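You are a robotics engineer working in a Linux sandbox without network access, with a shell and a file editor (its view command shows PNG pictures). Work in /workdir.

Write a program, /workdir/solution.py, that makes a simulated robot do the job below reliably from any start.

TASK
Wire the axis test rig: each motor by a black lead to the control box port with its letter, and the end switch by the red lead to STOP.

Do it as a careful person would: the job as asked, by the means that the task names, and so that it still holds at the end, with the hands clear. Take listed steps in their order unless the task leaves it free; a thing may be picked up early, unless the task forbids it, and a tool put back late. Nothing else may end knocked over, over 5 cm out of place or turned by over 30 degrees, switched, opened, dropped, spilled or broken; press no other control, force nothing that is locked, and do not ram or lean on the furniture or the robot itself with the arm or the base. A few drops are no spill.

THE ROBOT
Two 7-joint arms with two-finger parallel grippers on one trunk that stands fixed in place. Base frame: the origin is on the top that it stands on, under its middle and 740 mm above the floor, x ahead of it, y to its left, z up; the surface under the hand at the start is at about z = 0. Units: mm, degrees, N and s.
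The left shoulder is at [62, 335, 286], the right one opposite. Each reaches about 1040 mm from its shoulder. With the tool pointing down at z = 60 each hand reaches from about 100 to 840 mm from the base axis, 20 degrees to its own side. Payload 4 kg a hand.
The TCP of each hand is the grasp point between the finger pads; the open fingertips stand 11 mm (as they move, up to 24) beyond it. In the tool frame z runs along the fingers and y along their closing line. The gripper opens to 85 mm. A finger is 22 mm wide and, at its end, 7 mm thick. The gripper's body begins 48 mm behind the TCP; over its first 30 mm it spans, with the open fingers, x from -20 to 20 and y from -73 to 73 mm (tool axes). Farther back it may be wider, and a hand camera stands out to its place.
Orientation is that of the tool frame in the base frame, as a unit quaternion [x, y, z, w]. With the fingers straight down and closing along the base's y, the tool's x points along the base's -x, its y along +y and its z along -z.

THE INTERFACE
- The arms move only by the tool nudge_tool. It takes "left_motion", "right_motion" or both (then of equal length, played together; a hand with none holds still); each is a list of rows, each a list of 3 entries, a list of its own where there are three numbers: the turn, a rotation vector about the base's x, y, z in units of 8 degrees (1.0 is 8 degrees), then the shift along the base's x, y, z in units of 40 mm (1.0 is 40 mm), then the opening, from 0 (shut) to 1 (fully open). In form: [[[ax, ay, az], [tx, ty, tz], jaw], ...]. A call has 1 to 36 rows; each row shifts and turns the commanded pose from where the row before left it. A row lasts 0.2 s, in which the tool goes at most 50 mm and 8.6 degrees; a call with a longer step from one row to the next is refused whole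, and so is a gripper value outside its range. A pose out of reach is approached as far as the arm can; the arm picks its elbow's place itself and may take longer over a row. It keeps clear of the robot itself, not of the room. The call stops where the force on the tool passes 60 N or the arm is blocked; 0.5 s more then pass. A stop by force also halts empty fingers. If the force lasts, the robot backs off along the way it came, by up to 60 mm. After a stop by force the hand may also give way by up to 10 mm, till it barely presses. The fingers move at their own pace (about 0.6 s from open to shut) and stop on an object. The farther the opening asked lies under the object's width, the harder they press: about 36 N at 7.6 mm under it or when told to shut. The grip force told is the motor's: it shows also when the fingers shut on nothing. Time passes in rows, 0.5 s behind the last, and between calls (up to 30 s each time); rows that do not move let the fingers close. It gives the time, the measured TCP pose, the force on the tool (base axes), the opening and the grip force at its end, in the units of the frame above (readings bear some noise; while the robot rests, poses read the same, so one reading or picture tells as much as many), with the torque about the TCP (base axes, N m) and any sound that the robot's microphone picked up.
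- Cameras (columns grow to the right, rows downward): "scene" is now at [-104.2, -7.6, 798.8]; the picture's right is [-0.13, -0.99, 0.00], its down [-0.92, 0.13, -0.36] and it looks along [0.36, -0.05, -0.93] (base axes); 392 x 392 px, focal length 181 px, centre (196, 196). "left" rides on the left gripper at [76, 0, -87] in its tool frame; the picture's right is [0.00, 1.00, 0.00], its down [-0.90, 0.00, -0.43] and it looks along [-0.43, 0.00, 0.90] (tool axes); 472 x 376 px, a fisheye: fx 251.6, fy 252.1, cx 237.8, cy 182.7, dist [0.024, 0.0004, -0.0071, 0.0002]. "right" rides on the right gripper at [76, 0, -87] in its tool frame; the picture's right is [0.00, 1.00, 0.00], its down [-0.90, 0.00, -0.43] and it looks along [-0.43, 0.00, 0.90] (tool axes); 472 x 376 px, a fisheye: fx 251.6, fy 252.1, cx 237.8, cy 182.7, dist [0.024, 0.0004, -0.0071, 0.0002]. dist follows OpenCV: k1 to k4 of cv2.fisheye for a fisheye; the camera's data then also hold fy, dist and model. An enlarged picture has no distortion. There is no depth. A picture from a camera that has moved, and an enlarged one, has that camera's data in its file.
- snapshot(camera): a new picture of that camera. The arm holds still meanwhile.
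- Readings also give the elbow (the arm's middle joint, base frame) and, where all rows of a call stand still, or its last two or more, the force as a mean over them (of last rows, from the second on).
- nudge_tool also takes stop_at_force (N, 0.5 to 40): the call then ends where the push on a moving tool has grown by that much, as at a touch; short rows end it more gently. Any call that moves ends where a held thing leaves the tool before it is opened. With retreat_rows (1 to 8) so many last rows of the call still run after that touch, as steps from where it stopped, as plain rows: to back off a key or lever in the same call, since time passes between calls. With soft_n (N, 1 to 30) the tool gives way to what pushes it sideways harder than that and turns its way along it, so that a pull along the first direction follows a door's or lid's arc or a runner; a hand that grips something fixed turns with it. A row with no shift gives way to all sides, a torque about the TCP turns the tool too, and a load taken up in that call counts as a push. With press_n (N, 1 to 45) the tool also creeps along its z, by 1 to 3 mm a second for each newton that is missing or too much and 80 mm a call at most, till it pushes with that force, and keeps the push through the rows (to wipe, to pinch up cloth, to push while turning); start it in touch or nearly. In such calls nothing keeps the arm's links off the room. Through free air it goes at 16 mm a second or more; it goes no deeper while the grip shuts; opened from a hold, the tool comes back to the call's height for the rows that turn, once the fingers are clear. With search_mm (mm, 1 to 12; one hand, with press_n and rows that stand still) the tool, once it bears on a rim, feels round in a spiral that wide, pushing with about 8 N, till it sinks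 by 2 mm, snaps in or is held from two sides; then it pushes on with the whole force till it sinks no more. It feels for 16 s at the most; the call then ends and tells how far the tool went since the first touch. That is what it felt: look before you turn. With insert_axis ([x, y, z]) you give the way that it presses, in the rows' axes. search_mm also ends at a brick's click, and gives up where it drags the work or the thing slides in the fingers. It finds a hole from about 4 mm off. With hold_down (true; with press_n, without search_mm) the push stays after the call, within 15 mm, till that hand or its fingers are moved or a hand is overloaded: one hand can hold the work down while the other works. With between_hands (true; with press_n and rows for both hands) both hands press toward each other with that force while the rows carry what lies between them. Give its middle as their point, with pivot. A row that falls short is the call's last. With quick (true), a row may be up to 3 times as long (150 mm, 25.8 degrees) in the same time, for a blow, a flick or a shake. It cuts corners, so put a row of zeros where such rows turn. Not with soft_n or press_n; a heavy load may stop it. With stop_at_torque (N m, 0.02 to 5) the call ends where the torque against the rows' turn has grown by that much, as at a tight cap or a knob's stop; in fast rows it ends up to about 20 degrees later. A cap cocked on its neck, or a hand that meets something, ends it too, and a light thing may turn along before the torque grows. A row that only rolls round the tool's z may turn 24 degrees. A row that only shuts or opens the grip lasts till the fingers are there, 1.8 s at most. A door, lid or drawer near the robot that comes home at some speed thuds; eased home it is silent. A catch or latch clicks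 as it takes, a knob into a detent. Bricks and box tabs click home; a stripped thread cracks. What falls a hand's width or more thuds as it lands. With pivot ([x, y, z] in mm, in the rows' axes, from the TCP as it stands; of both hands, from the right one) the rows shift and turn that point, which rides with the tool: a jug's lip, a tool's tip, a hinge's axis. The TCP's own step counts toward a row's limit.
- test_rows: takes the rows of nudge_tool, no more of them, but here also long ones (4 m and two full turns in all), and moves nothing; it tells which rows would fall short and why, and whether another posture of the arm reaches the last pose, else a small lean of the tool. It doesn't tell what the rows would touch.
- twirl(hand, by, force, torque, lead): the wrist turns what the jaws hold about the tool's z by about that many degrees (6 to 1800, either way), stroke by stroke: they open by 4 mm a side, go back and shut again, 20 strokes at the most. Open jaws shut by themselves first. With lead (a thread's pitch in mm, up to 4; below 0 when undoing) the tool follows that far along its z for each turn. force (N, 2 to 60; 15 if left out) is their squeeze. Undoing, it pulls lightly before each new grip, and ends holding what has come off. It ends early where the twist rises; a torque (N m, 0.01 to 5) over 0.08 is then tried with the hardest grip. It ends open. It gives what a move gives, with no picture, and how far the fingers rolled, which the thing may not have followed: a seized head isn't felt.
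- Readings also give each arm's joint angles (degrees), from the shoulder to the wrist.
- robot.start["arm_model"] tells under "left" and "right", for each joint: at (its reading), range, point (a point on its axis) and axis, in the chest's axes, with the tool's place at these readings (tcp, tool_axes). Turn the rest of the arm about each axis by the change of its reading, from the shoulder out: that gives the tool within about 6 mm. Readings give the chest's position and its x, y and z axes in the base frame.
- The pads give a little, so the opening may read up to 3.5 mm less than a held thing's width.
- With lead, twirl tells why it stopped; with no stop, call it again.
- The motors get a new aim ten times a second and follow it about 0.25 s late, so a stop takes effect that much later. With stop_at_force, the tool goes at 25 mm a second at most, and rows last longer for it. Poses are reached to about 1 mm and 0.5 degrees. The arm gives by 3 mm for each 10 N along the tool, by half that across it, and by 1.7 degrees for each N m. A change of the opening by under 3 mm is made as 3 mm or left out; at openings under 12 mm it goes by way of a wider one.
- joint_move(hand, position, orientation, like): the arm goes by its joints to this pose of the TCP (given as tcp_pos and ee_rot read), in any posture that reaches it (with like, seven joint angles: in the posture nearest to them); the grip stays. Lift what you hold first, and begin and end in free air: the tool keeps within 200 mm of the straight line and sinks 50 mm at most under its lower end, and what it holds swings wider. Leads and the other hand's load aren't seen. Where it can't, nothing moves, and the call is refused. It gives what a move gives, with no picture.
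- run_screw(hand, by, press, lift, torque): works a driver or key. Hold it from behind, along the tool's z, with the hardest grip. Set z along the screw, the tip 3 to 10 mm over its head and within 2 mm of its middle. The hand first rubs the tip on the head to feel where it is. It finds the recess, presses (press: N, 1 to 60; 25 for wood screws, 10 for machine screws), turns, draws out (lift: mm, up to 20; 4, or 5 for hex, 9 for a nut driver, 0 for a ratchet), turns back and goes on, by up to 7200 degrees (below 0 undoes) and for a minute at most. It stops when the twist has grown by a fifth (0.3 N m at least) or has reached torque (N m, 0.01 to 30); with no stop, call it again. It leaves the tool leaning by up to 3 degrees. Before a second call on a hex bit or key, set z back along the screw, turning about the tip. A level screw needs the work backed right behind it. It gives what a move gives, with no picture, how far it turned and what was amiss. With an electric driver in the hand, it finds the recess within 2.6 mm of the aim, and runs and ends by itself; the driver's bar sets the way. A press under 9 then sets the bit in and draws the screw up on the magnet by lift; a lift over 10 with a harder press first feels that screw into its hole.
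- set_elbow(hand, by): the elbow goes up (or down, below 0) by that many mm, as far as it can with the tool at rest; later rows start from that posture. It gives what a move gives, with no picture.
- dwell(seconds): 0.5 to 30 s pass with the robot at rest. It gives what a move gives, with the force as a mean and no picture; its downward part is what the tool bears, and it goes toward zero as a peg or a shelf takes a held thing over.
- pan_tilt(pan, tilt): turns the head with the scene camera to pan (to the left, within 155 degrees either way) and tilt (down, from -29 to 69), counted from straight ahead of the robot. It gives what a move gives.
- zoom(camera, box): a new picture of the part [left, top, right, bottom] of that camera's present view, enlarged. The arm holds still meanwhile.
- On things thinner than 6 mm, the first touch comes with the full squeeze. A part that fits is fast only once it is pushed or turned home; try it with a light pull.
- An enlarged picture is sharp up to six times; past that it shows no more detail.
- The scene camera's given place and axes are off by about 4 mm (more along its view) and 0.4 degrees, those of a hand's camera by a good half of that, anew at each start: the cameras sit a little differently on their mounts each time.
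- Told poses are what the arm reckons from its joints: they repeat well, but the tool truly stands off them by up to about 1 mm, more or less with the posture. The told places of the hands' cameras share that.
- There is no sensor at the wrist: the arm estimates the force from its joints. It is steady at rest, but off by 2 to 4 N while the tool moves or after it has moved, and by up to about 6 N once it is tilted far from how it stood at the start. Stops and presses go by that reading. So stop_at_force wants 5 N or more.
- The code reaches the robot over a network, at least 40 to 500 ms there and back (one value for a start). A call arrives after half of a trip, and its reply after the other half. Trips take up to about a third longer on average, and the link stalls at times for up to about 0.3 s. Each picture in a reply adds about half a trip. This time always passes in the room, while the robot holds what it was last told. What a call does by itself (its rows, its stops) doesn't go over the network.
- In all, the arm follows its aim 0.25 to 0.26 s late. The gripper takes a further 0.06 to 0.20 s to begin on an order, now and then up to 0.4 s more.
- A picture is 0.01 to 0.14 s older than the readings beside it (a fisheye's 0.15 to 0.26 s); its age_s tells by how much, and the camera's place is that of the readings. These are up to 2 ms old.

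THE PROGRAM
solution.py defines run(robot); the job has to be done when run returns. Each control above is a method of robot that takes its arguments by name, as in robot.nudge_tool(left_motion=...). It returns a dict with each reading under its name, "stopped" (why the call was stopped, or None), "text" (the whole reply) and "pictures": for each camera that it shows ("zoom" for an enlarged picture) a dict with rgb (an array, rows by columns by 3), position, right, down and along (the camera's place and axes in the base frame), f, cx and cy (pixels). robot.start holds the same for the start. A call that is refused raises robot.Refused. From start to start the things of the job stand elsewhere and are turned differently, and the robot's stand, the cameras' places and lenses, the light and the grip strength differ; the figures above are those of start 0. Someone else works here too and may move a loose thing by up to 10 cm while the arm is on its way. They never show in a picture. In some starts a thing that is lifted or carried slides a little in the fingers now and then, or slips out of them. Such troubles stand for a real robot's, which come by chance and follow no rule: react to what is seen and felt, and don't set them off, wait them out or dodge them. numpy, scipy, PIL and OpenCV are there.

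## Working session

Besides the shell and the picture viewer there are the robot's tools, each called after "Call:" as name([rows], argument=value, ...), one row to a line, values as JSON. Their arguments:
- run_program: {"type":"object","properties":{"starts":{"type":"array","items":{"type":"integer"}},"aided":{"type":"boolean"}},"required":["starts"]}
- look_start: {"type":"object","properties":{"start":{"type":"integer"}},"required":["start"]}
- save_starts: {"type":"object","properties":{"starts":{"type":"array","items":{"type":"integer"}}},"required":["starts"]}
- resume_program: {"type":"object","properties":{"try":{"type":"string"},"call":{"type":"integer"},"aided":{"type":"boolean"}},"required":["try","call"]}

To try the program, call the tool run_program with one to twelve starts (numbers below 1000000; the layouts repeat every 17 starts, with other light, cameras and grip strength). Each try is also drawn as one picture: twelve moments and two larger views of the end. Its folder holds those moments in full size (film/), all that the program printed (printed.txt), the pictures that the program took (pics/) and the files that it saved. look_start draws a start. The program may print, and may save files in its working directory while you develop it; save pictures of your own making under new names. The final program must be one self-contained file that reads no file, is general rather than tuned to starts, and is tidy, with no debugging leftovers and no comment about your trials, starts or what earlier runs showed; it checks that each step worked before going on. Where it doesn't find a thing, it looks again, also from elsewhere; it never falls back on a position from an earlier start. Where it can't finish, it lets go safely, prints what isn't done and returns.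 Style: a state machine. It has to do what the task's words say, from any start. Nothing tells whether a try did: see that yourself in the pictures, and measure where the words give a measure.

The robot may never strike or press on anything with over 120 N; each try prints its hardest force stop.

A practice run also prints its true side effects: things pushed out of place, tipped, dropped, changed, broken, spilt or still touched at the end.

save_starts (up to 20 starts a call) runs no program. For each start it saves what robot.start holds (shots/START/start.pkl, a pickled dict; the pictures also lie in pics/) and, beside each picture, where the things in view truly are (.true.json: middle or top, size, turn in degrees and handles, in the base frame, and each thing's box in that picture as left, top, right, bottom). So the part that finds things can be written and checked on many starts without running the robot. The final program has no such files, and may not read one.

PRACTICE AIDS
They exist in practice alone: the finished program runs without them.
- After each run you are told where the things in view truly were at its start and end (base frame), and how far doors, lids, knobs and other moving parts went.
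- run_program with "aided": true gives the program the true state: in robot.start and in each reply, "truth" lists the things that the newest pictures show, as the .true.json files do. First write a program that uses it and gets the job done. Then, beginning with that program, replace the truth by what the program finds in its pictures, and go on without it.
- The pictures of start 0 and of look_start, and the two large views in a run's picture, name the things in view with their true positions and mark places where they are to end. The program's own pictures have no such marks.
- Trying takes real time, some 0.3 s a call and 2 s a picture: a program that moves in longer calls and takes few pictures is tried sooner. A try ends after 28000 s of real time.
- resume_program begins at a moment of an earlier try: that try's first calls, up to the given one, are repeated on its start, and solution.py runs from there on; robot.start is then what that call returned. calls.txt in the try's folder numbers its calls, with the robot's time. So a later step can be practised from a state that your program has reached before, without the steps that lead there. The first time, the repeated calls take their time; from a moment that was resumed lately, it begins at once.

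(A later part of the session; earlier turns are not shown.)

```bash
cd /workdir; sed -n 258,378p src/70_job.py; cat src/67_stray.py
```

```text
            raise Setback("the plug lies awkwardly for this hand")
        return self.pick_up

    def fetch(self):
        """Grabs a stray plug from straight above, to lay it on the table."""
        mover = self.mover
        strays = [plug for plug in find_strays(self.sights, self.rig, self.target.colour, self.anchor.point)
                  if plug.score > 0.42 and all(norm((plug.middle - other.middle)[:2]) > 15 for other in self.strangers)]
        dbg("STRAYS", [(p.middle, p.score) for p in strays])
        if not strays:
            return self.find_none
        lump = max(strays, key=lambda plug: plug.score - 0.06 * self.tries(plug))
        tries, high = self.tries(lump), max(lump.middle[2] + 100, 150)

        def ways_to(plug):
            worth, poses, openings = map(np.array, zip(*grabs(plug, self.rig)))
            paths = np.array([[moved(T, UP * (z - T[2, 3])) for z in (high, max(T[2, 3], 90))] for T in poses])
            return paths, worth + 0.3 * tries * self.chance.random(len(worth)), poses, openings

        paths, worth, _, _ = ways_to(lump)
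        hand = max(HANDS, key=lambda hand: (mover.postures(hand, paths)[2] + worth).max() - self.tries(lump, [hand]))
        self.shunned.append((lump.middle, hand))
        mover.go_to_one(hand, paths, worth)
        seen = self.look_closely(hand, lump, tries)
        plug = seen if seen and seen.score > 0.6 and norm(seen.middle - lump.middle) < 22 else lump
        paths, worth, poses, openings = ways_to(plug)
        if not mover.back_off(hand):
            raise Setback(f"the {hand} hand has caught on something")
        k = mover.go_to_one(hand, paths, worth)
        mover.set_jaw(hand, openings[k])
        mover.attempt(hand, [moved(poses[k], -UP * min(2 if plug is seen else 18, plug.middle[2] - 3))], 4, 6)
        mover.set_jaw(hand, 0)
        dbg("GRAB", plug.middle, plug is seen, worth[k], mover.tool(hand)[:3, 3], mover.width(hand))
        if mover.width(hand) < THICK - 2.5:
            raise Setback("the fingers missed the stray plug")
        grip = Grip(hand, plug.colour, inv(mover.tool(hand)) @ plug.pose, 0, ASLANT)
        mover.follow(hand, paths[k, :1], 4, 6)
        self.grip = grip
        return self.lay_down

    def pick_up(self):
        mover, hand, plug = self.mover, self.pick.hand, self.pick.plug
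        path = pick_path(self.pick.grasp, self.anchor)
        mover.reach(hand, path[0], self.pick.posture)
        if not mover.in_reach(hand, route(path)):
            raise Setback("the arm can't get down to the plug")
        pictures = [self.eyes.take(hand, plug.middle, 40)]
        fresh = fit_plug(pictures, plug.colour, plug.pose, (0.5, 3, 3, 1, 1, 1), 5)
        dbg("FIT again", fresh.score, fresh.middle - plug.middle)
        if fresh.score < 0.5:
            raise Setback("the plug has been moved")
        grasp = moved(self.pick.grasp, (fresh.middle - plug.middle) * [1, 1, 0])
        grip = lying_grip(hand, fresh, grasp)
        mover.set_jaw(hand, opening_for(fresh, grasp))
        mover.follow(hand, [grasp @ step((0, 0, -18))], 10, GUARD)
        if not mover.attempt(hand, [grasp], 5, GUARD) and norm((mover.tool(hand) - grasp)[:3, 3]) > 2.5:
            raise Setback("the fingers came down on something")
        mover.set_jaw(hand, 0)
        grip.roll = 90 * (mover.width(hand) < (WIDE[plug.colour] + THICK) / 2 + 0.3)
        if not -1.2 < mover.width(hand) - grip.width < (1.6 if self.pick.by_front else 5):
            raise Setback(f"the fingers closed to {mover.width(hand)} mm, not on the plug alone")
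        self.grip = grip
        mover.follow(hand, path[2:], 25, GUARD)
        self.check_grip()
        return self.present if self.pick.by_front else self.lay_down

    def check_grip(self):
        if self.mover.width(self.grip.hand) < THICK - 2.5:
            self.grip = None
            raise Setback("the plug slipped out of the fingers")

    def lay_down(self):
        """Lays the held plug on a free part of the table."""
        mover, hand = self.mover, self.grip.hand

        def plan():
            options = self.table.lay_corners(self.grip, mover.tool(hand), self.anchor)
            return mover.best_way(hand, options, (4, 12, 2, 3, 1),
                                  lambda paths: cord_worth(paths, self.grip.frame, self.anchor))

        try:
            corners = plan()
        except Setback:
            if mover.tool(hand)[2, 3] < HIGH - 20:
                raise
            mover.unwind(hand)
            corners = plan()
        mover.follow(hand, corners[1:2], 5, 6)
        corners = corners[1:]
        mover.follow(hand, route(corners[:-1]), 30, GUARD)
        mover.attempt(hand, corners[-1:], 5, 7)
        self.landing = (corners[-1] @ self.grip.frame)[:3, 3]
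        self.grip = None
        self.let_go(hand)
        self.withdraw(hand)
        return self.survey

    def let_go(self, hand, way=step((0, 0, -60))):
        """Opens the fingers a little and draws them back."""
        mover = self.mover
        mover.set_jaw(hand, max(mover.width(hand), 28))
        ways = [way] + [step((x, y, -40)) for x in (0, 25, -20) for y in (0, -4, 4)]
        mover.attempt(hand, [mover.freest(hand, mover.tool(hand) @ np.array(ways))], 10, GUARD)

    # -- straightening

    def size_up(self):
        """Finds out how far the lead hangs down, by watching what moves along with the hand."""
        mover, grip = self.mover, self.grip
        tool = mover.tool(grip.hand)
        shifts = [length * heading(SIDE[grip.hand] * a) for length in (130, 90) for a in (90, -90, 60, -60, 120, -120)]
        aside = mover.freest(grip.hand, [moved(tool, shift) for shift in shifts])
        behind = -60 * unit(tool[:3, 0] * [1, 1, 0])
        points = [(T @ grip.frame)[:3, 3] + behind for T in (tool, aside)]
        pictures = []
        for goal in (aside, tool):
            pictures.append(self.eyes.take("scene", np.mean(points, axis=0) - 140 * UP, 270))
            mover.follow(grip.hand, [goal], 20, GUARD)
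        self.check_grip()
        hang = measure_hang(pictures, points, grip.colour)
        dbg_hang(hang, pictures, points)


# ---------------------------------------------------------------- stray plugs
# A plug may come to rest on the rig, or stand on its tip. It is then found as a lump of its colour in space.

CELL = 3.0
ASLANT = pose(29 * UP, heading(0) - 1.3 * UP, UP)  # a tool pose in which a stray plug is laid down


def lumps(pictures, colour, spots):
    """For a block of spots, the share of the pictures that show a plug's colour there."""
    middle = spots.mean((0, 1, 2))
    total, count = np.zeros((2,) + spots.shape[:3], np.float32)
    for picture in pictures:
        view = TopView([picture], middle, (330, 330), 1.5)
        rays = spots - picture.eye
        level = picture.eye + rays * (middle[2] - picture.eye[2]) / rays[..., 2:]
        seen = view.at(np.float32(view.seen), level)
        total += seen * view.at(cv2.morphologyEx(view.marks[colour], cv2.MORPH_OPEN, disc(6 / view.pitch)), level)
        count += seen
    return ndimage.uniform_filter(total / (count + 1), 3)


def find_strays(pictures, rig, colour, near):
    """The lumps of a plug's colour round a point that the bare rig did not have, as plugs."""
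    local = np.moveaxis(np.mgrid[-240:240:CELL, -240:240:CELL, 6:105:CELL], 0, -1)
    local += apply(inv(rig.pose), near) * [1, 1, 0]
    spots = apply(rig.pose, local)
    bare, stood = rig.bare
    known = ndimage.maximum_filter(lumps(bare, colour, apply(stood, local)), 3)
    new = lumps(pictures, colour, spots) - known * (box_distance(*rig.body, spots * [1, 1, 0]) < 10)
    new -= ndimage.uniform_filter(np.maximum(new, 0), (17, 17, 1))
    for socket in rig.ports + rig.parts:
        new[box_distance(rig.at(socket), (14, 16, 60), spots) < 0] *= not socket.filled
    found = []
    for row, column in peaks(new.max(2), 20 / CELL, 0.2):
        layer = new[row, column].argmax()
        ring = spots[:, :, layer] - spots[row, column, layer]
        weights = np.maximum(new[:, :, layer] - 0.1, 0) * (norm(ring, axis=-1) < 20)
        shift = np.average(ring, (0, 1), weights)
        along = np.linalg.eigh(np.einsum("ij,ijk,ijl", weights, ring - shift, ring - shift))[1][:, -1]
        T = pose(spots[row, column, layer] + shift, along, UP) @ step((0, 0, BODY / 2))
        found.append(Plug(colour, T, new[row, column, layer]))
    return found


def grabs(plug, rig):
    """Tool poses that come straight down on a plug, each with its worth and the fingers' opening."""
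    cube = np.array(list(itertools.product((-1, 0, 1), repeat=3)))
    options = []
    for yaw in range(0, 360, 15):
        T = pose(plug.middle + (FINGERTIP - 3) * UP, -UP, heading(yaw))
        end_on = abs(T[:3, 1] @ plug.pose[:3, 2])
        opening = 30 + 22 * end_on
        fingers = np.concatenate([apply(box, half * cube) for box, half in finger_boxes(T, opening)])
        gap = min(box_distance(*solid, fingers).min() for solid in rig.solids)
        options.append((min(gap, 2) / 3 - end_on, T, opening))
    return options
```

```bash
cd /workdir; cat src/45_topview.py src/55_plug.py src/65_table.py
```

```text
# ---------------------------------------------------------------- views from above

TABLE_MIDDLE, TABLE_HALF = np.array([240.0, 0, 0]), (410, 620)


def ramp(value, low, high):
    return np.clip((value - low) / (high - low), 0, 1)


def disc(diameter):
    return cv2.getStructuringElement(cv2.MORPH_ELLIPSE, (int(diameter) | 1,) * 2)


def redness(rgb):
    """High for red, also under glare; low for orange, wood and grey."""
    r, g, b = np.moveaxis(rgb, -1, 0)
    return (r - g - 1.5 * np.maximum(g - b, 0)) / (r + 20)


class TopView:
    """Pictures laid onto a level plane, and how much each cell looks white, red and black."""

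    def __init__(self, pictures, middle, half, pitch, boxes=()):
        self.points = grid(step(middle), *half, pitch)
        self.pitch = pitch
        self.rgb = np.zeros(self.points.shape, np.float32)
        nearest = np.full(self.points.shape[:2], np.inf)
        for picture in pictures:
            off = np.abs(picture.project(self.points) / picture.rgb.shape[1::-1] - 0.5).max(-1)
            better = (off < nearest) & (off < 0.495)
            better[better] = picture.sees(self.points[better], boxes=boxes)
            self.rgb[better], nearest[better] = picture.sample(self.points)[better], off[better]
        self.seen = np.isfinite(nearest)
        self.rgb[~self.seen] = np.median(self.rgb[self.seen], axis=0) if self.seen.any() else 0
        smooth = cv2.GaussianBlur(self.rgb, (0, 0), 0.7 / pitch)
        r, _, b = smooth.transpose(2, 0, 1) + 8
        ground = cv2.medianBlur(smooth[..., 2].astype(np.uint8), min(int(70 / pitch) | 1, 255)) + 8.0
        self.marks = {
            "white": ramp(b / ground, 1.2, 1.5) * ramp(b / r, 0.52, 0.64),
            "red": ramp(redness(smooth), 0.17, 0.35),
            "black": ramp(1 - r / cv2.morphologyEx(r, cv2.MORPH_CLOSE, disc(12 / pitch)), 0.15, 0.4)}

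    def at(self, image, points):
        """The values of an image of this view under the points."""
        cells = (np.asarray(points)[..., :2] - self.points[0, 0, :2]) / self.pitch
        return ndimage.map_coordinates(image, [cells[..., 1], cells[..., 0]], order=1)


def peaks(image, apart, least):
    """Rows and columns of an image's local maxima, the highest first."""
    rows, columns = np.nonzero((image >= cv2.dilate(image, disc(2 * apart))) & (image > least))
    found = []
    for k in np.argsort(-image[rows, columns]):
        if all(np.hypot(rows[k] - r, columns[k] - c) > apart for r, c in found):
            found.append((rows[k], columns[k]))
    return found

# ---------------------------------------------------------------- plugs
# A plug's frame lies in the front face of its body; z points to the tip and y along the wide side.

BODY, TONGUE, BOOT = 20.0, 8.0, 9.0  # lengths
THICK = 11.0
WIDE = {"white": 16.0, "red": 13.0}
CORD_COLOUR = {"white": "black", "red": "red"}


@dataclass(eq=False)
class Plug:
    colour: str
    pose: np.ndarray
    score: float = 0.0

    @property
    def middle(self):
        return apply(self.pose, (0, 0, -BODY / 2))

    def lies_like(self, other):
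        return norm(self.middle - other.middle) < 9 and abs(self.pose[:3, 2] @ other.pose[:3, 2]) > 0.85


def find_plugs(view, colour, least=0.35):
    """The plugs in a view of the table, the surest first: patches of their shape with a boot and a cord."""
    cells = int(24 / view.pitch)
    x, y = np.meshgrid(*[np.arange(-cells, cells + 1) * view.pitch] * 2)
    solid = cv2.morphologyEx(view.marks[colour], cv2.MORPH_OPEN, disc(6.5 / view.pitch))
    best, yaws = np.zeros((2,) + view.seen.shape, np.float32)
    for yaw in range(0, 360, 10):
        c, s, _ = heading(yaw)
        along, across = x * c + y * s - BODY / 2, np.abs(y * c - x * s)
        inside = (along > 1 - BODY) & (along < TONGUE - 2) & (across < np.where(along < 0, 5.5, 3))
        around = (along > -BODY - 7) & (along < TONGUE + 6) & (across < 15) & (
            (across > 11) | (along > TONGUE + 3) | (along < -BODY - 3))
        boot = (along > -BODY - BOOT) & (along < -BODY - 3) & (across < 2.5)
        score = cv2.filter2D((solid + view.marks[colour]) / 2, -1, inside / inside.sum() - around / around.sum())
        score *= 0.4 + 0.6 * cv2.filter2D(view.marks["black"], -1, boot / boot.sum())
        yaws[score > best] = yaw
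        best = np.maximum(best, score)
    cord = cv2.dilate(view.marks[CORD_COLOUR[colour]], disc(3 / view.pitch))
    fan = np.array([[0, np.sin(a), -np.cos(a)] for a in np.radians(np.arange(-60, 61, 10))])
    trails = fan[:, None] * np.arange(3, 25, 2)[:, None] - [0, 0, BODY + BOOT]
    found = []
    for cell in peaks(best, 13 / view.pitch, least):
        T = pose(view.points[cell], heading(yaws[cell]), UP) @ step((0, 0, BODY / 2))
        found.append(Plug(colour, T, best[cell] * (0.5 + 0.5 * view.at(cord, apply(T, trails)).mean(1).max())))
    return sorted(found, key=lambda plug: -plug.score)


def plug_boxes(colour):
    """Body, tongue and boot: middle, half size and the radius of their edges."""
    wide = WIDE[colour]
    return [(np.array(middle), np.array(half), radius) for middle, half, radius in (
        ((0, 0, -BODY / 2), (THICK / 2, wide / 2, BODY / 2), 1.2),
        ((0, 0, TONGUE / 2), (2.5, wide / 2 - 2, TONGUE / 2), 0.8),
        ((0, 0, -BODY - BOOT / 2), (3.5, 3.5, BOOT / 2), 0))]


def outline(picture, T, colour):
    """Points on the outline that a plug at pose T has in a picture, and their outward normals."""
    boxes = plug_boxes(colour)
    eye = apply(inv(T), picture.eye)
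    points, normals = [], []
    for middle, half, radius in boxes[:2]:
        for axis, corner in itertools.product(range(3), itertools.product((-1, 1), repeat=2)):
            along, out = np.eye(3)[axis], np.insert(corner, axis, 0)
            edge = middle + out * (half - radius)
            normal = unit(np.cross(along, edge - eye))
            normal *= np.sign(normal @ out)
            if (normal * out).min() < -1e-9:
                continue
            row = edge + radius * normal + np.linspace(-1, 1, int(1.5 * half[axis]))[:, None] * along * (half - 1.4)
            beyond = eye + 2 * (row + 0.8 * normal - eye)
            row = row[~np.any([hidden_by(step(m), h - r / 2, eye, beyond) for m, h, r in boxes], axis=0)]
            points.append(row)
            normals.append(np.tile(normal, (len(row), 1)))
    points, normals = apply(T, np.concatenate(points)), np.concatenate(normals) @ T[:3, :3].T
    free = picture.sees(points + 1.5 * normals) & picture.sees(points - 1.5 * normals)
    return points[free], normals[free]


def plug_chance(picture, points, normals):
    """For each pixel, how much more its colour is found within an outline than round it."""
    bins = np.minimum(np.sqrt(picture.rgb / 255) * 40, 39).astype(np.uint8)
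    counts = []
    for offsets in (-np.arange(0.6, 4, 0.4), np.arange(1, 8, 0.5)):
        spots = points[:, None] + offsets[:, None] * normals[:, None]
        colours = picture.sample(spots, bins)[picture.sees(spots)]
        count = np.histogramdd(colours, bins=40, range=[(0, 40)] * 3)[0]
        counts.append(ndimage.gaussian_filter(count, 0.8) / max(len(colours), 1) + 1e-7)
    chance = counts[0] / (counts[0] + counts[1] + 2e-6)
    return chance[bins[..., 0], bins[..., 1], bins[..., 2]].astype(np.float32)


def edge_gaps(picture, chance, points, normals, reach):
    """How far out from each outline point the plug's colour ends, and whether it ends clearly."""
    offsets = np.linspace(-reach, reach, 41)
    spots = points[:, None] + offsets[:, None] * normals[:, None]
    total = np.cumsum((picture.sample(spots, chance) - 0.5) * picture.sees(spots), axis=1)
    return offsets[total.argmax(1)] + reach / 40, np.minimum(total.max(1), total.max(1) - total[:, -1]) > 1.5


def fit_plug(pictures, colour, guess, spread, reach=4.0):
    """Fits a plug's outline to pictures; the spread tells how far off the guess may be (mm and degrees).

    The pose holds for the first picture: each other one may be a little out of place, and any may show
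    the outline a little swollen. The score is the share of the outline found in the worst picture."""
    count = len(pictures)
    stiff = np.r_[spread, 0.01, 0.01, 0.01, 0.2, [0.6, 0.6, 0.6, 0.2] * (count - 1)] ** -2.0
    state = np.zeros(6 + 4 * count)
    for k, reach in enumerate(np.geomspace(reach, 1.5, 9)):
        T = guess @ step(state[:3], state[3:6])
        slips = state[6:].reshape(count, 4)
        outlines = [outline(picture, moved(T, slip[:3]), colour) for picture, slip in zip(pictures, slips)]
        if min(len(points) for points, _ in outlines) < 6:
            return Plug(colour, guess)
        if k % 3 == 0:
            chances = [plug_chance(picture, *line) for picture, line in zip(pictures, outlines)]
        rows, gaps, shares = [], [], []
        for j, (points, normals) in enumerate(outlines):
            gap, clear = edge_gaps(pictures[j], chances[j], points, normals, reach)
            gap -= slips[j, 3]
            row = np.zeros((len(gap), len(state)))
            row[:, :6] = np.c_[normals @ guess[:3, :3],
                               np.radians(np.cross(points - T[:3, 3], normals)) @ guess[:3, :3]]
            row[:, 6 + 4 * j:10 + 4 * j] = np.c_[normals, np.ones(len(gap))]
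            rows.append(row[clear])
            gaps.append(gap[clear])
            shares.append(np.mean(clear & (np.abs(gap) < 0.6)))
        rows, gaps = np.concatenate(rows), np.concatenate(gaps)
        change = np.zeros(len(state))
        for _ in range(4):
            weighted = rows.T / (1 + ((rows @ change - gaps) / (reach / 4)) ** 2)
            change = np.linalg.solve(weighted @ rows + np.diag(stiff), weighted @ gaps - stiff * state)
        state += change
    return Plug(colour, guess @ step(state[:3], state[3:6]), min(shares))


def set_down(plug, eye):
    """Moves a plug that nearly touches the table along the line of sight until it does."""
    lowest = min(apply(plug.pose, middle)[2] - np.abs(plug.pose[2, :3]) @ (half - radius) - radius
                 for middle, half, radius in plug_boxes(plug.colour)[:2])
    sight = plug.middle - eye
    return Plug(plug.colour, moved(plug.pose, -sight / sight[2] * lowest * (lowest < 6)), plug.score)


def spot_plug(picture, plug):
    """The plug as one close picture shows it, or None if it isn't about where it was."""
    view = TopView([picture], plug.middle, (60, 60), 0.8)
    near = [other for other in find_plugs(view, plug.colour, 0.15) if norm(other.middle - plug.middle) < 35]
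    return max(near, key=lambda other: other.score - norm(other.middle - plug.middle) / 60, default=None)


def measure_plug(pictures, spotted):
    """The full pose of a lying plug from pictures of it and what each alone shows."""
    rays = [(picture.eye, unit(plug.middle - picture.eye)) for picture, plug in zip(pictures, spotted)]
    across = [np.eye(3) - np.outer(ray, ray) for _, ray in rays]
    middle = np.linalg.solve(sum(across) + 0.01 * np.eye(3),
                             sum(A @ eye for A, (eye, _) in zip(across, rays)) + 0.01 * spotted[0].middle)
    level = pose(middle, sum(plug.pose[:3, 2] for plug in spotted), UP)
    best = Plug(spotted[0].colour, level)
    for yaw, pitch, roll in itertools.product((0, 180, 90, 270), (0, 30, -30), (0, 90, 45, -45)):
        if best.score > (0.6 if yaw else 0.85):
            break
        guess = level @ step(turn=(yaw, 0, 0)) @ step(turn=(0, pitch, 0)) @ step((0, 0, BODY / 2), (0, 0, roll))
        fit = fit_plug(pictures, best.colour, guess, (5, 5, 5, 20, 20, 20))
        fit.score -= 0.2 * (yaw > 0)
        best = max(best, fit, key=lambda plug: plug.score)
    return set_down(best, pictures[0].eye)

# ---------------------------------------------------------------- the table

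TILES = [np.array([x, y, 0.0]) for x in (30, 430) for y in (-400, 0, 400)]
SPOTS = grid(step((370, 0, 0)), 240, 320, 40).reshape(-1, 3)


class Table:
    """What lies on the table round the rig, and where there is room."""

    def __init__(self, pictures, rig, mover):
        self.view = view = TopView(pictures, TABLE_MIDDLE + 8 * UP, TABLE_HALF, 1.5, [rig.body])
        self.rig, self.mover = rig, mover
        ground = np.log(cv2.medianBlur(view.rgb.astype(np.uint8), 45) + 8.0)
        off_rig = box_distance(*rig.body, view.points)
        mat = np.median(ground[(off_rig > 25) & (off_rig < 70) & view.seen], axis=0)
        small = np.abs(np.log(cv2.GaussianBlur(view.rgb, (0, 0), 1) + 8) - ground).max(-1) > 0.3
        foreign = (np.abs(ground - mat).max(-1) > 0.38) | ~view.seen
        self.litter = cv2.GaussianBlur(np.float32(small), (0, 0), 20 / view.pitch)
        self.margin = ndimage.distance_transform_edt(np.pad(~foreign, 1))[1:-1, 1:-1] * view.pitch

    def plugs(self, colour):
        return [plug for plug in find_plugs(self.view, colour) if plug.score > 0.45]

    def crowding(self, plug):
        """From 0 to 1: how much cord lies where the fingers would come down on a plug."""
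        points = apply(plug.pose, list(itertools.product([0], (-21, -17, -13, 13, 17, 21), range(-20, 21, 3))))
        cords = np.maximum(self.view.marks["black"], self.view.marks["red"])
        return min(1, 6 * self.view.at(cords, points).mean())

    def room(self, points):
        """Up to 0 for free spots that hands can work at; the lower, the more crowded or cramped."""
        fixed = [box_distance(T, half, points + 30 * UP) - 90 for T, half in self.mover.post]
        fixed += [norm((points - arm.column[0])[..., :2], axis=-1) - 130 for arm in self.mover.arms.values()]
        gap = np.minimum.reduce(fixed + [box_distance(*self.rig.body, points) - 25,
                                         self.view.at(self.margin, points)])
        return -np.maximum(50 - gap, 0) / 25 - 5 * self.view.at(self.litter, points)

    def drops(self, port, hang):
        """Where a hand might stand as the far plug of its lead touches the table, with worth, the best first."""
        options = list(itertools.product(range(-100, 101, 20), (0.62, 0.72, 0.82)))
        ways = np.array([step(turn=(0, 0, a))[:3, :3] @ port[:3, 1] for a, _ in options])
        spots = port[:3, 3] * [1, 1, 0] + ways * [[far * (hang + 25)] for _, far in options]
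        worth = self.room(spots) + 0.5 * self.room(spots + 25 * ways) + 0.3 * self.room(spots - 40 * ways)
        worth -= [abs(a) / 250 + 1.5 * (1 - far) for a, far in options]
        picks = np.array([[grasps(Plug("white", pose(spot + 6 * UP, way, UP)), True)[0][0]]
                          for spot, way in zip(spots, ways)])
        eases = np.array([self.mover.postures(hand, picks)[2] for hand in HANDS])
        worth += (eases.max(0) - 3) + 0.1 * (eases.min(0) > 0)
        return [(worth[k] - worth.max(), spots[k] + (hang + 25) * UP) for k in np.argsort(-worth)[:8]]

    def lay_corners(self, grip, start, anchor):
        """Ways to lay a held plug down with its lead behind it, and their worth."""
        resting = moved(grip.resting, -(grip.resting @ grip.frame)[:3, 3] * [1, 1, 0] + 1.5 * UP)
        ahead = unit(((resting @ grip.frame)[:3, 2] + 0.3 * resting[:3, 0]) * [1, 1, 0])
        turns = np.array([step(turn=(0, 0, a)) for a in range(0, 360, 30)])
        room_up = HIGH - start[2, 3] if anchor is None else anchor.reach - 40 - norm(start[:3, 3] - anchor.point)
        risen = moved(start, UP * max(0, min(room_up, (HIGH if anchor is None else 190) - start[2, 3])))
        spots, turns = np.repeat(SPOTS, len(turns), 0), np.tile(turns, (len(SPOTS), 1, 1))
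        ways = turns[:, :3, :3] @ ahead
        worth = self.room(spots) + self.room(spots + 60 * ways) / 2 - norm(spots - [400, 0, 0], axis=1) / 500
        if anchor is None:
            worth += sum(self.room(spots - back * ways) for back in (60, 120, 180)) / 3 + np.abs(ways[:, 1]) / 5
        else:
            away = (spots - anchor.point) * [1, 1, 0]
            worth += 2 * np.sum(unit(away) * ways, axis=1) - 99 * (norm(away, axis=1) > anchor.reach - 25)
            worth += norm(away, axis=1) / 100 + np.minimum(box_distance(*self.rig.body, spots), 130) / 60
        found = []
        for k in np.argsort(-worth)[:80]:
            down = moved(turns[k] @ resting, spots[k])
            over = moved(down, (HANG + 35) * UP - 170 * ways[k] if anchor is None else 130 * UP)
            above = moved(over, UP * max(0, risen[2, 3] - over[2, 3]))
            found.append((worth[k], [start, risen, above, over, moved(down, 25 * UP), down]))
        return found

    def trail_corners(self, grip, start, hang):
        """Ways to trail a crumpled lead onto the table, with the hand leaning aside, and then to pull."""
        ways = np.array([heading(SIDE[grip.hand] * a) for a in range(50, 131, 20)])
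        spots, ways = np.repeat(SPOTS, len(ways), 0), np.tile(ways, (len(SPOTS), 1))
        worth = sum(self.room(spots + along * ways) for along in (-50, 0, 50, 120))
        worth -= norm((spots - [420, 0, 0]) * [1, 0.6, 0], axis=1) / 300
        found = []
        for k in np.argsort(-worth)[:80]:
            low = pose(spots[k] + 90 * ways[k] + 45 * UP, ways[k] - 1.3 * UP, UP) @ inv(grip.frame)
            over = moved(low, max(hang - 30, 30) * UP - 100 * ways[k])
            found.append((worth[k], [start, moved(over, UP * (start - over)[2, 3]), over, low,
                                     moved(low, 290 * unit(ways[k] + 0.7 * UP))]))
        return found

    def pinches(self, picture, place, grip):
        """Tool poses that would pinch the trailed lead, and their worth: best are its far plug and far strands."""
        view = TopView([picture], place * [1, 1, 0] + 4 * UP, (130, 130), 1)
        cord = CORD_COLOUR[grip.colour]
        marks = view.marks[cord] * view.seen
        dy, dx = np.gradient(cv2.GaussianBlur(marks, (0, 0), 1))
        xx, xy, yy = (cv2.GaussianBlur(part, (0, 0), 4) for part in (dx * dx, dx * dy, dy * dy))
        across, single = np.degrees(np.arctan2(2 * xy, xx - yy)) / 2, np.hypot(2 * xy, xx - yy) / (xx + yy + 1e-3)
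        found = [(view.points[cell], heading(across[cell] + 90), 0.5 * single[cell])
                 for cell in peaks(cv2.GaussianBlur(marks, (0, 0), 1.5) * (1 + 0.1 * single), 9, 0.55)]
        found += [(plug.middle, plug.pose[:3, 2], 1.5 * plug.score) for plug in find_plugs(view, grip.colour)]
        before = cv2.dilate(np.max(list(self.view.marks.values()), axis=0), disc(7))
        holder = np.r_[self.mover.balls(grip.hand)[0], (self.mover.tool(grip.hand) @ grip.frame)[None, :3, 3]]
        options = []
        for point, along, worth in found:
            hidden = norm(np.cross(unit(point - picture.eye), holder - picture.eye), axis=1) < np.r_[RADII + 5, 28]
            on_mat = self.view.at(self.margin, point[None])[0] > 5 and box_distance(*self.rig.body, point) > 20
            if on_mat and norm((point - place)[:2]) < 125 and not hidden.any():
                worth += norm((point - holder[-1])[:2]) / 100 - 3 * self.view.at(before, point[None])[0]
                options.append((worth, pose(point * [1, 1, 0], -UP, along)))
        return [(worth - abs(turn) / 100 - abs(lean) / 50,
                 T @ step(turn=(0, 0, turn + flip)) @ step(turn=(0, lean, 0)) @ step((0, 0, -FINGERTIP - abs(lean) / 7)))
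                for worth, T in sorted(options, key=lambda option: -option[0])[:12]
                for turn, flip, lean in itertools.product((0, -35, 35), (0, 180), (0, -18, 18))]
```

```bash
cd /workdir; cat src/50_rig.py src/40_camera.py; cat dev/hook.py dev/t33.py dev/probe.sh dev/p_job.py dev/mkstate.py dev/st.sh dev/build.sh
```

```text
# ---------------------------------------------------------------- the rig
# In the rig's frame x runs along the row of ports and y points from the motors to the control box.

RIG_HALF = np.array([150.0, 95.0, 34.0])
PORTS = np.array([[x, 67.0, 56.0] for x in (-90, -30, 30, 90)])
PART_ROW = {"white": np.array([0, -19.0, 68.0]), "red": np.array([0, -29.0, 50.0])}
PORT_LETTER, PART_LETTER = (39.0, 56.0), (-83.5, 12.0)  # y and z of the letters
SLOT = {"white": (6.6, 13.6), "red": (6.6, 10.6)}
FINE = 1 / 3  # mm in a cell of a close view


@dataclass(eq=False)
class Socket:
    colour: str
    spot: np.ndarray
    filled: bool = False


def find_box(pictures):
    """The rig's pose and the place of the red port in its row, from pictures of the whole table."""
    view = TopView(pictures, TABLE_MIDDLE + PORTS[0, 2] * UP, TABLE_HALF, 2)
    size = (int(18 / view.pitch),) * 2
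    white, red = (cv2.blur(view.marks[colour], size) for colour in ("white", "red"))
    turns = np.array([step(turn=(0, 0, yaw)) for yaw in np.arange(0, 360, 1.0)])
    gaps = (PORTS[1:] + PORTS[:-1]) / 2
    motors = np.linspace([-125, -30, 0], [125, -30, 0], 20)
    best = 0.25, None, None
    for cell in peaks(red, 20 / view.pitch, 0.3)[:40]:
        for k in range(len(PORTS)):
            ports, between, row = (view.at(white, view.points[cell] + apply(turns, spots - PORTS[k]))
                                   for spots in (np.delete(PORTS, k, 0), gaps, motors))
            score = ports.min(1) + 0.3 * ports.mean(1) - between.max(1) + row.mean(1) - 0.3
            if score.max() > best[0]:
                T = turns[score.argmax()]
                best = score.max(), moved(T, (view.points[cell] - apply(T, PORTS[k])) * [1, 1, 0]), k
    return best[1:]


def slot_scores(picture, T, colour, reach):
    """How well a slot shows at each cell round pose T, and those cells' places."""
    x, y = np.meshgrid(np.arange(-8, 8.1, FINE), np.arange(-10, 10.1, FINE))
    outside = np.maximum(np.abs(x) - SLOT[colour][0] / 2, np.abs(y) - SLOT[colour][1] / 2)
    patch = picture.sample(grid(T, reach[0] + 8, reach[1] + 10, FINE))
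    warmth = patch[..., 0] - 0.8 * patch[..., 2]
    scores = cv2.matchTemplate(warmth, ramp(outside, -0.8, 0.8).astype(np.float32), cv2.TM_CCOEFF_NORMED)
    points = grid(T, *reach, FINE)
    return scores * picture.sees(points, margin=10), points


def find_slot(picture, T, colour, reach):
    """The pixel of the middle of the slot that lies near pose T, if it shows clearly."""
    scores, points = slot_scores(picture, T, colour, (reach, reach))
    top = scores > scores.max() - 0.04
    if scores.max() < 0.85 or top.sum() != top[1:-1, 1:-1].sum():
        return None
    return picture.project(np.average(points[top], axis=0, weights=scores[top] - scores.max() + 0.04))


def miss(picture, socket, pixel, rig_pose):
    """By how many mm a slot that was seen at a pixel is off its place."""
    point = apply(rig_pose, socket.spot)
    return (picture.project(point) - pixel) * norm(point - picture.eye) / picture.f


def letter_shape(picture, T, bright):
    """The letter at pose T, cut out and brought to one size."""
    points = grid(T, 11, 11, FINE)
    if not picture.sees(points[::6, ::6]).all():
        return None
    grey = picture.sample(points).mean(-1)
    low, high = np.percentile(grey[15:-15, 15:-15], (4, 96))
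    ink = ramp(grey, low, high) if bright else 1 - ramp(grey, low, high)
    labels, count = ndimage.label(ink > 0.62)
    rim = np.r_[labels[0], labels[-1], labels[:, 0], labels[:, -1]]
    sizes = np.where(np.isin(np.arange(count + 1), np.r_[0, rim]), 0, np.bincount(labels.ravel()))
    cut = ndimage.find_objects(labels)[sizes.argmax() - 1] if sizes.max() * FINE ** 2 > 20 else None
    if cut is None or min(ink[cut].shape) * FINE < 7:
        return None
    shape = cv2.GaussianBlur(cv2.resize(ink[cut], (24, 24)), (0, 0), 1)
    return unit((shape - shape.mean()).ravel())


class Rig:
    """Where the rig and its sockets are."""

    def __init__(self, T, red_port):
        self.pose = T
        self.ports = [Socket("red" if k == red_port else "white", spot.copy()) for k, spot in enumerate(PORTS)]
        self.parts = []
        self.bare = None  # pictures of it without leads, and its pose in them

    @property
    def body(self):
        return self.pose @ step((0, 0, RIG_HALF[2])), RIG_HALF

    @property
    def solids(self):
        """Boxes round the board, the control box, the motors, the switch and the seated plugs."""
        boxes = [((0, 0, 6), (150, 95, 6)), ((0, 56, 28), (123, 30, 28))]
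        boxes += [((x, -31, z / 2), (23, 25, z / 2)) for x, _, z in (socket.spot for socket in self.parts)]
        boxes += [(socket.spot + 15 * UP, (7, 9, 15)) for socket in self.ports + self.parts if socket.filled]
        return [(self.pose @ step(middle), np.array(half)) for middle, half in boxes]

    def at(self, socket):
        return self.pose @ step(socket.spot)

    def sightings(self, pictures, reach):
        found = [(picture, socket, find_slot(picture, self.at(socket), socket.colour, reach))
                 for picture in pictures for socket in self.ports + self.parts if not socket.filled]
        return [sighting for sighting in found if sighting[2] is not None]

    def find_parts(self, pictures):
        """Finds the sockets of the three motors and the switch along their rows."""
        self.parts = []
        for colour, count in (("white", 3), ("red", 1)):
            row = self.pose @ step(PART_ROW[colour])
            scores = np.sort([slot_scores(picture, row, colour, (140, 6))[0] for picture in pictures], axis=0)
            spots = grid(step(PART_ROW[colour]), 140, 6, FINE)
            cells = peaks(scores[len(pictures) // 2:].mean(0), 30 / FINE, 0.7)[:count]
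            self.parts += [Socket(colour, spots[cell]) for cell in cells]
        return len(self.parts) == len(self.ports)

    def calibrate(self, pictures, fixes, reach):
        """Fits the rig's pose, its sockets and the cameras' mounts to the slots in many pictures."""
        seen = self.sightings(pictures, reach)
        if len(seen) < (8 if fixes else 3):
            return False
        start, spots = self.pose, np.reshape([socket.spot for socket in self.parts], (-1, 3))
        # For each camera: the error of its mount, and that of the arm which carries it.
        errors = [[4, 4, 6] + [0.4] * 3 + [0.01] * 6 if camera == "scene" else
                  [2.5] * 3 + [0.25] * 3 + [0.8] * 3 + [0.15] * 3 for camera in fixes]
        spread = np.r_[30, 30, 3, 10, np.ravel(errors), [3] * spots.size]

        def misses(scaled):
            rig, cameras, shifts = np.split(scaled * spread, [4, 4 + np.size(errors)])
            self.pose = start @ step(rig[:3], (0, 0, rig[3]))
            for socket, spot in zip(self.parts, spots + shifts.reshape(-1, 3)):
                socket.spot = spot
            poses = {}
            for camera, (mount, arm) in zip(fixes, cameras.reshape(-1, 2, 2, 3)):
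                fixes[camera], poses[camera] = step(*mount), self.pose @ step(*arm)
            off = [miss(*sighting, poses.get(sighting[0].camera, self.pose)) for sighting in seen]
            return np.r_[np.ravel(off) / 0.4, scaled]

        best = optimize.least_squares(misses, np.zeros(len(spread)), loss="soft_l1", ftol=1e-4).x
        return np.median(np.abs(misses(best))) < 2

    def emptied(self, pictures, count):
        """The sockets that were filled and now show their slots; if they are fewer than count, also
        those whose plugs show least."""
        def shows(socket):
            T = self.at(socket) @ pose(0.5 * UP, -UP, heading(0))
            return np.mean([fit_plug([picture], socket.colour, T, (1, 1, 0.5, 1, 1, 1), 2.5).score
                            for picture in pictures]) - 0.15 * (socket.colour == "red")

        filled = [socket for socket in self.ports + self.parts if socket.filled]
        found = [socket for socket in filled
                 if any(find_slot(picture, self.at(socket), socket.colour, 3) is not None for picture in pictures)]
        if len(found) < count:
            found += sorted((socket for socket in filled if socket not in found), key=shows)[:count - len(found)]
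        return found

    def stands_at(self, T):
        return norm((T - self.pose)[:2, 3]) < 9 and norm(turn_between(T, self.pose)) < 3.5

    def pairs(self, pictures):
        """Each port with the socket that its letter or colour names: the motors by their span, then the switch."""
        def shapes(socket, place, bright):
            T = self.pose @ step((socket.spot[0], *place))
            found = (letter_shape(picture, T, bright) for picture in pictures)
            return [shape for shape in found if shape is not None]

        ports, motors = ([s for s in row if s.colour == "white"] for row in (self.ports, self.parts))
        letters = [shapes(s, PORT_LETTER, True) for s in ports], [shapes(s, PART_LETTER, False) for s in motors]
        if not all(letters[0] + letters[1]):
            return []
        alike = np.array([[np.median(np.inner(a, b)) for b in letters[1]] for a in letters[0]])
        order = alike.argmax(1)
        if len(set(order)) < len(motors) or alike.max(1).min() < 0.7:
            return []
        found = sorted(zip(ports, (motors[k] for k in order)), key=lambda pair: norm(pair[0].spot - pair[1].spot))
        return found + [tuple(s for s in self.ports + self.parts if s.colour == "red")]

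# ---------------------------------------------------------------- pictures

CAMERA_IN_TOOL = pose((75.7, 0, -87.1), (-0.43, 0, 0.903), (0, 1, 0))


def camera_pose(camera, data, mover):
    """A hand's camera is placed by its tool, so that the two always agree."""
    if camera in HANDS:
        return mover.tool(camera) @ CAMERA_IN_TOOL
    return pose(data["position"], data["along"], data["right"])


class Picture:
    """An undistorted picture with its camera's pose (x right, y down, z along)."""

    def __init__(self, camera, data, fixes, mover):
        self.camera, self.fixes = camera, fixes
        self.rgb = data["rgb"].astype(np.float32)
        self.told = camera_pose(camera, data, mover)
        self.f, self.middle = data["f"], np.array([data["cx"], data["cy"]]) - 0.5
        self.balls = np.concatenate([mover.balls(hand)[0] for hand in HANDS])
        self.fingers = [box for hand in HANDS for box in finger_boxes(mover.tool(hand), mover.width(hand))]

    @property
    def pose(self):
        return self.told @ self.fixes[self.camera]

    @property
    def eye(self):
        return self.pose[:3, 3]

    def project(self, points, T=None):
        T = self.pose if T is None else T
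        local = (np.asarray(points, float) - T[:3, 3]) @ T[:3, :3]
        return self.f * local[..., :2] / np.maximum(local[..., 2:], 1) + self.middle

    def ray(self, pixel):
        return unit(self.pose[:3, :3] @ np.r_[(np.asarray(pixel) - self.middle) / self.f, 1])

    def sees(self, points, margin=2, boxes=()):
        """Which points are within the frame, and neither behind a finger nor behind one of the boxes."""
        uv = self.project(points)
        seen = ((uv >= margin) & (uv < np.array(self.rgb.shape[1::-1]) - 1 - margin)).all(-1)
        for T, half in [*self.fingers, *boxes]:
            seen &= ~hidden_by(T, half, self.eye, points)
        return seen

    def sample(self, points, image=None):
        """The picture's values at a grid of points."""
        uv = self.project(points).astype(np.float32)
        return cv2.remap(self.rgb if image is None else image, uv, None, cv2.INTER_LINEAR,
                         borderMode=cv2.BORDER_REPLICATE)


def hidden_by(T, half, eye, points):
    """Which points lie behind a box, seen from the eye."""
    origin = (eye - T[:3, 3]) @ T[:3, :3]
    ray = (np.asarray(points) - eye) @ T[:3, :3]
    ray = np.where(np.abs(ray) < 1e-9, 1e-9, ray)
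    a, b = (-half - origin) / ray, (half - origin) / ray
    enter = np.maximum.reduce(list(np.moveaxis(np.minimum(a, b), -1, 0)))
    leave = np.minimum.reduce(list(np.moveaxis(np.maximum(a, b), -1, 0)))
    return (enter < leave) & (enter < 1) & (leave > 0)


def finger_reach(width):
    """How far the fingertips stand beyond the TCP at this opening."""
    return 23.6 - 12.6 * (max(width, 0) / OPENING) ** 2.6


def finger_boxes(tool, width):
    """Boxes round the fingers and the links behind them."""
    tip = finger_reach(width)
    return [(tool @ step((0, side * (width / 2 + y), tip - z)), np.array(half))
            for side in (-1, 1)
            for y, z, half in ((3.5, 19, (11, 3.5, 19)), (9, 24, (8, 6, 17)), (14, 62, (20, 17, 24)))]


def grid(T, half_x, half_y, pitch):
    """Points on the x-y plane of pose T: columns along x, rows along y."""
    x, y = np.meshgrid(np.arange(-half_x, half_x + pitch / 2, pitch), np.arange(-half_y, half_y + pitch / 2, pitch))
    return apply(T, np.stack([x, y, 0 * x], -1))


class Eyes:
    """Takes enlarged pictures, and holds what has been learnt about the cameras' mounts."""

    def __init__(self, robot, mover):
        self.robot, self.mover = robot, mover
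        self.lenses = dict(robot.start["pictures"])
        self.fixes = {camera: np.eye(4) for camera in self.lenses}

    def pixels(self, camera, points):
        """Where points are in a camera's plain picture."""
        lens = self.lenses[camera]
        local = apply(inv(camera_pose(camera, lens, self.mover) @ self.fixes[camera]), points)
        off = np.maximum(norm(local[:, :2], axis=1), 1e-6)
        angle = np.arctan2(off, local[:, 2])
        if lens.get("model") == "fisheye":
            radius = angle * np.polyval([*lens["dist"][::-1], 1], angle ** 2)
        else:
            radius = np.tan(np.minimum(angle, 1.4))
        return lens["f"] * (radius / off)[:, None] * local[:, :2] + [lens["cx"], lens["cy"]]

    def take(self, camera, middle, radius):
        """An enlarged picture of what is within that radius of a point."""
        self.mover.rest()
        size = np.array(self.lenses[camera]["rgb"].shape[1::-1])
        uv = self.pixels(camera, np.array([middle + radius * heading(a) for a in range(0, 360, 30)]))
        half = np.clip(np.ptp(uv, axis=0).max() / 2, size.max() / 12, size.min() / 2)
        centre = np.clip((uv.min(0) + uv.max(0)) / 2, half, size - half)
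        box = np.clip(np.r_[centre - half, centre + half], 0, np.r_[size, size])
        reply = self.robot.zoom(camera=camera, box=box.tolist())
        return Picture(camera, reply["pictures"]["zoom"], self.fixes, self.mover)


def view_pose(target, distance, yaw, lean, aside=0):
    """A tool pose whose camera has the target in clear view.

    With lean 0 the fingers point down; with more, they swing away under the camera."""
    T = pose((0, 0, 0), -UP, heading(yaw)) @ step(turn=(aside, 0, 0)) @ step(turn=(0, lean, 0))
    return moved(T, target - apply(T, CAMERA_IN_TOOL[:3, 3] + distance * unit((-0.25, 0, 1))))


# ======== development hook (not part of the final program)
import builtins as _b
_dbg=open('debug.txt','w',buffering=1)
def dbg(*a): _b.print(*a,file=_dbg)
def print(*a): _b.print(*a); dbg('>>',*a)
import pickle as _pickle, time as _time, traceback as _tb
class _Stream:
    def __init__(s,name): s.f=open(name,'wb')
    def append(s,x): _pickle.dump(x,s.f); s.f.flush()
class _Rec:
    def __init__(s, robot):
        s._r=robot; s.Refused=robot.Refused; s.start=robot.start; s.log=_Stream('log.pkl'); s.log.append(robot.start); s.n=0; s.truth=robot.start.get('truth')
    def __getattr__(s, name):
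        def call(**k):
            s.n+=1; t0=_time.process_time()
            try: r=getattr(s._r,name)(**k)
            except s.Refused as e:
                s.log.append((name,k,str(e))); dbg(f'  #{s.n} {name} REFUSED {e}'); raise
            s.log.append((name,k,r)); s.truth=r.get('truth',s.truth)
            h='left' if 'left_motion' in k or k.get('hand')=='left' else 'right'
            if name=='test_rows': dbg(f'  #{s.n} test {h} {r["text"][:170]}')
            elif 'time' in r:
                ex=[l[:150] for l in r['text'].split('\n') if not l.startswith(('left_','right_','chest','head','time')) and 'allow a turn' not in l]; ex=[l[:70] if l.startswith('stopped') else l for l in ex]
                o={a:b for a,b in k.items() if a in('press_n','search_mm','stop_at_force')}
                dbg(f"  #{s.n} {name[:5]} {h[0]} {o or ''} t{r['time']} p{r[h+'_tcp_pos']} F{r[h+'_force']} w{r[h+'_gripper_width']} q{[round(x) for x in r[h+'_joint angles']]} {ex or ''}")
            else: dbg(f"  #{s.n} {name} {k.get('camera')}")
            return r
        return call
_shown=[]
def show(pictures,plug=None):
    for p in pictures:
        im=np.clip(p.rgb,0,255).astype(np.uint8).copy()
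        if plug is not None:
            try:
                for u in p.project(outline(p,plug.pose,plug.colour)[0]): cv2.circle(im,tuple(np.round(u*16).astype(int)),22,(0,255,0),-1,cv2.LINE_AA,4)
            except Exception: pass
        im=cv2.resize(im,(280,280),interpolation=cv2.INTER_AREA)
        cv2.putText(im,f'{_REC[0].n} {p.camera[0]} '+(f'{plug.score:.2f}' if plug else ''),(2,14),0,.5,(255,255,0),1)
        cv2.imwrite(f'v{len(_shown):03d}_{_REC[0].n}.jpg',im[...,::-1]); _shown.append(1)
def show_held(pictures,grip,T,score):
    for p in pictures:
        size=280; c=p.project(apply(T,(0,0,-9))); r=p.f*26/norm(apply(T,(0,0,-9))-p.eye); s=size/2/r
        M=np.array([[s,0,size/2-s*c[0]],[0,s,size/2-s*c[1]]])
        im=cv2.warpAffine((np.sqrt(np.clip(p.rgb,0,255)/255)*255).astype(np.uint8),M,(size,size),flags=cv2.INTER_CUBIC)
        sh=HeldShape(grip.colour,grip.roll); spots,along,out,radius,weight,side=sh.lines
        eye=apply(inv(T),p.eye); normal=unit(np.cross(along,spots-eye))
        points=spots+radius*normal*np.clip((normal*out).sum(-1,keepdims=True),-1,1)
        hid=np.any([hidden_by(*so,eye,spots+(radius+.15)*out) for so in sh.solids],axis=0)
        for u in p.project(apply(T,points[~hid])): cv2.circle(im,tuple(np.round((M@np.r_[u,1])*16).astype(int)),18,(0,255,0),-1,cv2.LINE_AA,4)
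        cv2.putText(im,f'{_REC[0].n} {p.camera[0]} {score:.2f}',(2,14),0,.5,(255,255,0),1)
        cv2.imwrite(f'v{len(_shown):03d}_{_REC[0].n}.jpg',im[...,::-1]); _shown.append(1)
def show_pinches(p,options):
    im=np.clip(p.rgb,0,255).astype(np.uint8).copy()
    for k,(w,T) in enumerate(options[::18]):
        a=p.project(apply(T,[[0,-9,FINGERTIP-3],[0,9,FINGERTIP-3]])).round().astype(int)
        cv2.line(im,tuple(a[0].tolist()),tuple(a[1].tolist()),(0,255,0) if k==0 else (255,255,0) if k<4 else (0,120,255),2)
    im=cv2.resize(im,(280,280),interpolation=cv2.INTER_AREA)
    cv2.putText(im,f'{_REC[0].n} {p.camera[0]}',(2,14),0,.5,(255,255,0),1)
    cv2.imwrite(f'v{len(_shown):03d}_{_REC[0].n}.jpg',im[...,::-1]); _shown.append(1)
_REC=[None]
def dbg_hang(hang,pictures,points):
    show(pictures)
    ts=[np.array(t['centre'])-points[0] for t in (_REC[0].truth or []) if t['name'].endswith('plug')]
    ts=[t for t in ts if t[2]<-25 and norm(t[:2])<150 and t[2]>-345]
    dbg('HANG',hang,'true',ts)
_fits=[None]
def _spy(name):
    fn=globals()[name]
    def call(*a):
        r=fn(*a)
        if name=='fit_held' and a[4]!=SLID: return r
        ps=[dict(camera=p.camera,rgb=p.rgb.astype(np.uint8),pose=p.pose,f=p.f,middle=p.middle,fingers=p.fingers) for p in a[0]]
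        _fits[0].append((name,_REC[0].n,ps,[x if not isinstance(x,list) else [(q.colour,q.pose,q.score) for q in x] for x in a[1:]],(r.colour,r.pose,r.score) if isinstance(r,Plug) else (a[1],*r),_REC[0].truth))
        return r
    globals()[name]=call
for _n in ('fit_held','measure_plug'): _spy(_n)
_run=run
def run(robot):
    np.set_printoptions(precision=1,suppress=True,linewidth=200)
    rec=_Rec(robot); t0=_time.process_time(); _REC[0]=rec; _fits[0]=_Stream('fits.pkl')
    try: _run(rec)
    except BaseException: print(_tb.format_exc())
    finally:
        print('cpu',round(_time.process_time()-t0,1),'calls',rec.n,'MB',__import__('resource').getrusage(0).ru_maxrss//1000)
exec(open('/workdir/dev/data.py').read())
run=sys.argv[1]
for spec in sys.argv[2:]:
    lo,hi,col=spec.split(','); lo=int(lo); hi=int(hi)
    start,pics,fixes,rig,ok=calibrated(run,lo,hi)
    P0=[pics[6]]
    for p in pics[7:]:
        if p.camera=='scene': break
        P0.append(p)
    P=[p for p in pics if lo<=p.n<=hi]; rig.bare=P0,rig.pose
    m,truth=mover_at(run,hi)
    T=[t for t in truth if t['name'].endswith('plug') and (t['name'][0]=='m')==(col=='white')]
    for s in rig.ports+rig.parts: s.filled=any(norm(t['centre']-apply(rig.at(s),(0,0,10)))<8 for t in truth if t['name'].endswith('plug'))
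    t0=time.time()
    f=find_strays(P,rig,col,apply(rig.pose,(0,67,90)))
    print(run,spec,len(P),round(time.time()-t0,1))
    for p in f[:4]:
        t=min(T,key=lambda t:norm(t['centre']-p.middle))
        print('   ',apply(inv(rig.pose),p.middle).round(),round(float(p.score),2),'off',(p.middle-t['centre']).round(),'yaw',round(np.degrees(np.arctan2(p.pose[1,2],p.pose[0,2]))),{k:v for k,v in t.items() if k in('turn','yaw','turn_deg')})
    del pics,P,P0
#!/bin/bash
# probe.sh run file : build a solution for resume_program that runs the given snippet with job ready
cd /workdir
python - "$1" "$2" <<'P'
import pickle,sys,glob
start=pickle.load(open(f'runs/{sys.argv[1]}/log.pkl','rb')); start=start[0] if isinstance(start,tuple) else start
lens={c:{k:(v if k!='rgb' else None) for k,v in p.items() if k in('position','right','down','along','f','cx','cy','model','dist','rgb')} for c,p in start['pictures'].items()}
lens={c:{k:(list(map(float,v)) if hasattr(v,'__len__') and not isinstance(v,str) else v) for k,v in p.items()} for c,p in lens.items()}
src=''.join(open(f).read() for f in sorted(glob.glob('src/*.py')))
src+=f'''
_ARM={start['arm_model']!r}
_LENS={lens!r}
def run(robot):
    robot.start['arm_model']=_ARM
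    for c in _LENS: _LENS[c]['rgb']=np.zeros((392,392,3) if c=='scene' else (376,472,3))
    robot.start['pictures']=_LENS
    job=Job(robot); mover=job.mover; eyes=job.eyes
    for h in HANDS: mover.jaw[h]=min(1,mover.width(h)/85) if mover.now[h+'_gripper_force']<10 else 0
    probe(job,mover,eyes)
'''+open(sys.argv[2]).read()+open('dev/hook.py').read()
open('solution.py','w').write(src)
P
def probe(job,mover,eyes):
    d=_pickle.load(open('/workdir/dev/state.pkl','rb'))
    eyes.fixes.update(d['fixes']); rig=Rig(d['pose'],3); S=[Socket(*s) for s in d['sockets']]
    rig.ports,rig.parts=S[:4],S[4:]; P=[]
    for v in d['bare']:
        p=Picture.__new__(Picture); vars(p).update(v); p.fixes=eyes.fixes; P.append(p)
    rig.bare=P,rig.pose; job.rig=rig; job.pairs=[(S[a],S[b]) for a,b in d['pairs']]
    mover.things=[rig.body]
    job.pairs=[p for p in job.pairs if p[0].colour=='white']
    real=job.find_rig
    def first():
        job.find_rig=real; return job.survey
    job.find_rig=first
    job.run()
# mkstate.py run n : the job's knowledge at call n, for a probe
exec(open('/workdir/dev/data.py').read())
run,n=sys.argv[1],int(sys.argv[2])
start,pics,fixes,rig,ok=calibrated(run)
P0=[pics[6]]
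for p in pics[7:]:
    if p.camera=='scene': break
    P0.append(p)
pairs=rig.pairs(P0); S=rig.ports+rig.parts
m,truth=mover_at(run,n)
filled=[any(norm(t['centre']-apply(rig.at(s),(0,0,10)))<8 for t in truth if t['name'].endswith('plug')) for s in S]
print(filled)
pickle.dump(dict(pose=rig.pose,sockets=[(s.colour,s.spot,f) for s,f in zip(S,filled)],pairs=[(S.index(a),S.index(b)) for a,b in pairs],fixes=fixes,
  bare=[{k:v for k,v in vars(p).items() if k in('camera','rgb','told','f','middle','balls','fingers')} for p in P0]),open('/workdir/dev/state.pkl','wb'))
#!/bin/bash
# states of a run with call numbers
awk '/^  #/{n=substr($1,2)} /^STATE/{printf "%s:%s ",n,$2} /^>>/{printf "[%s] ",substr($0,4,60)} END{print ""}' /workdir/runs/$1/debug.txt | sed 's/hand_over/ho/g; s/survey/sv/g; s/[0-9]*:choose //g; s/[0-9]*:recover //g; s/aim_plug/aim/g; s/measure/me/g; s/pick_up/pu/g; s/present/pr/g; s/insert/in/g; s/release/rel/g'
#!/bin/bash
cd /workdir; cat src/*.py dev/hook.py > solution.py; python -c "import solution" && rm -f debug.txt
```

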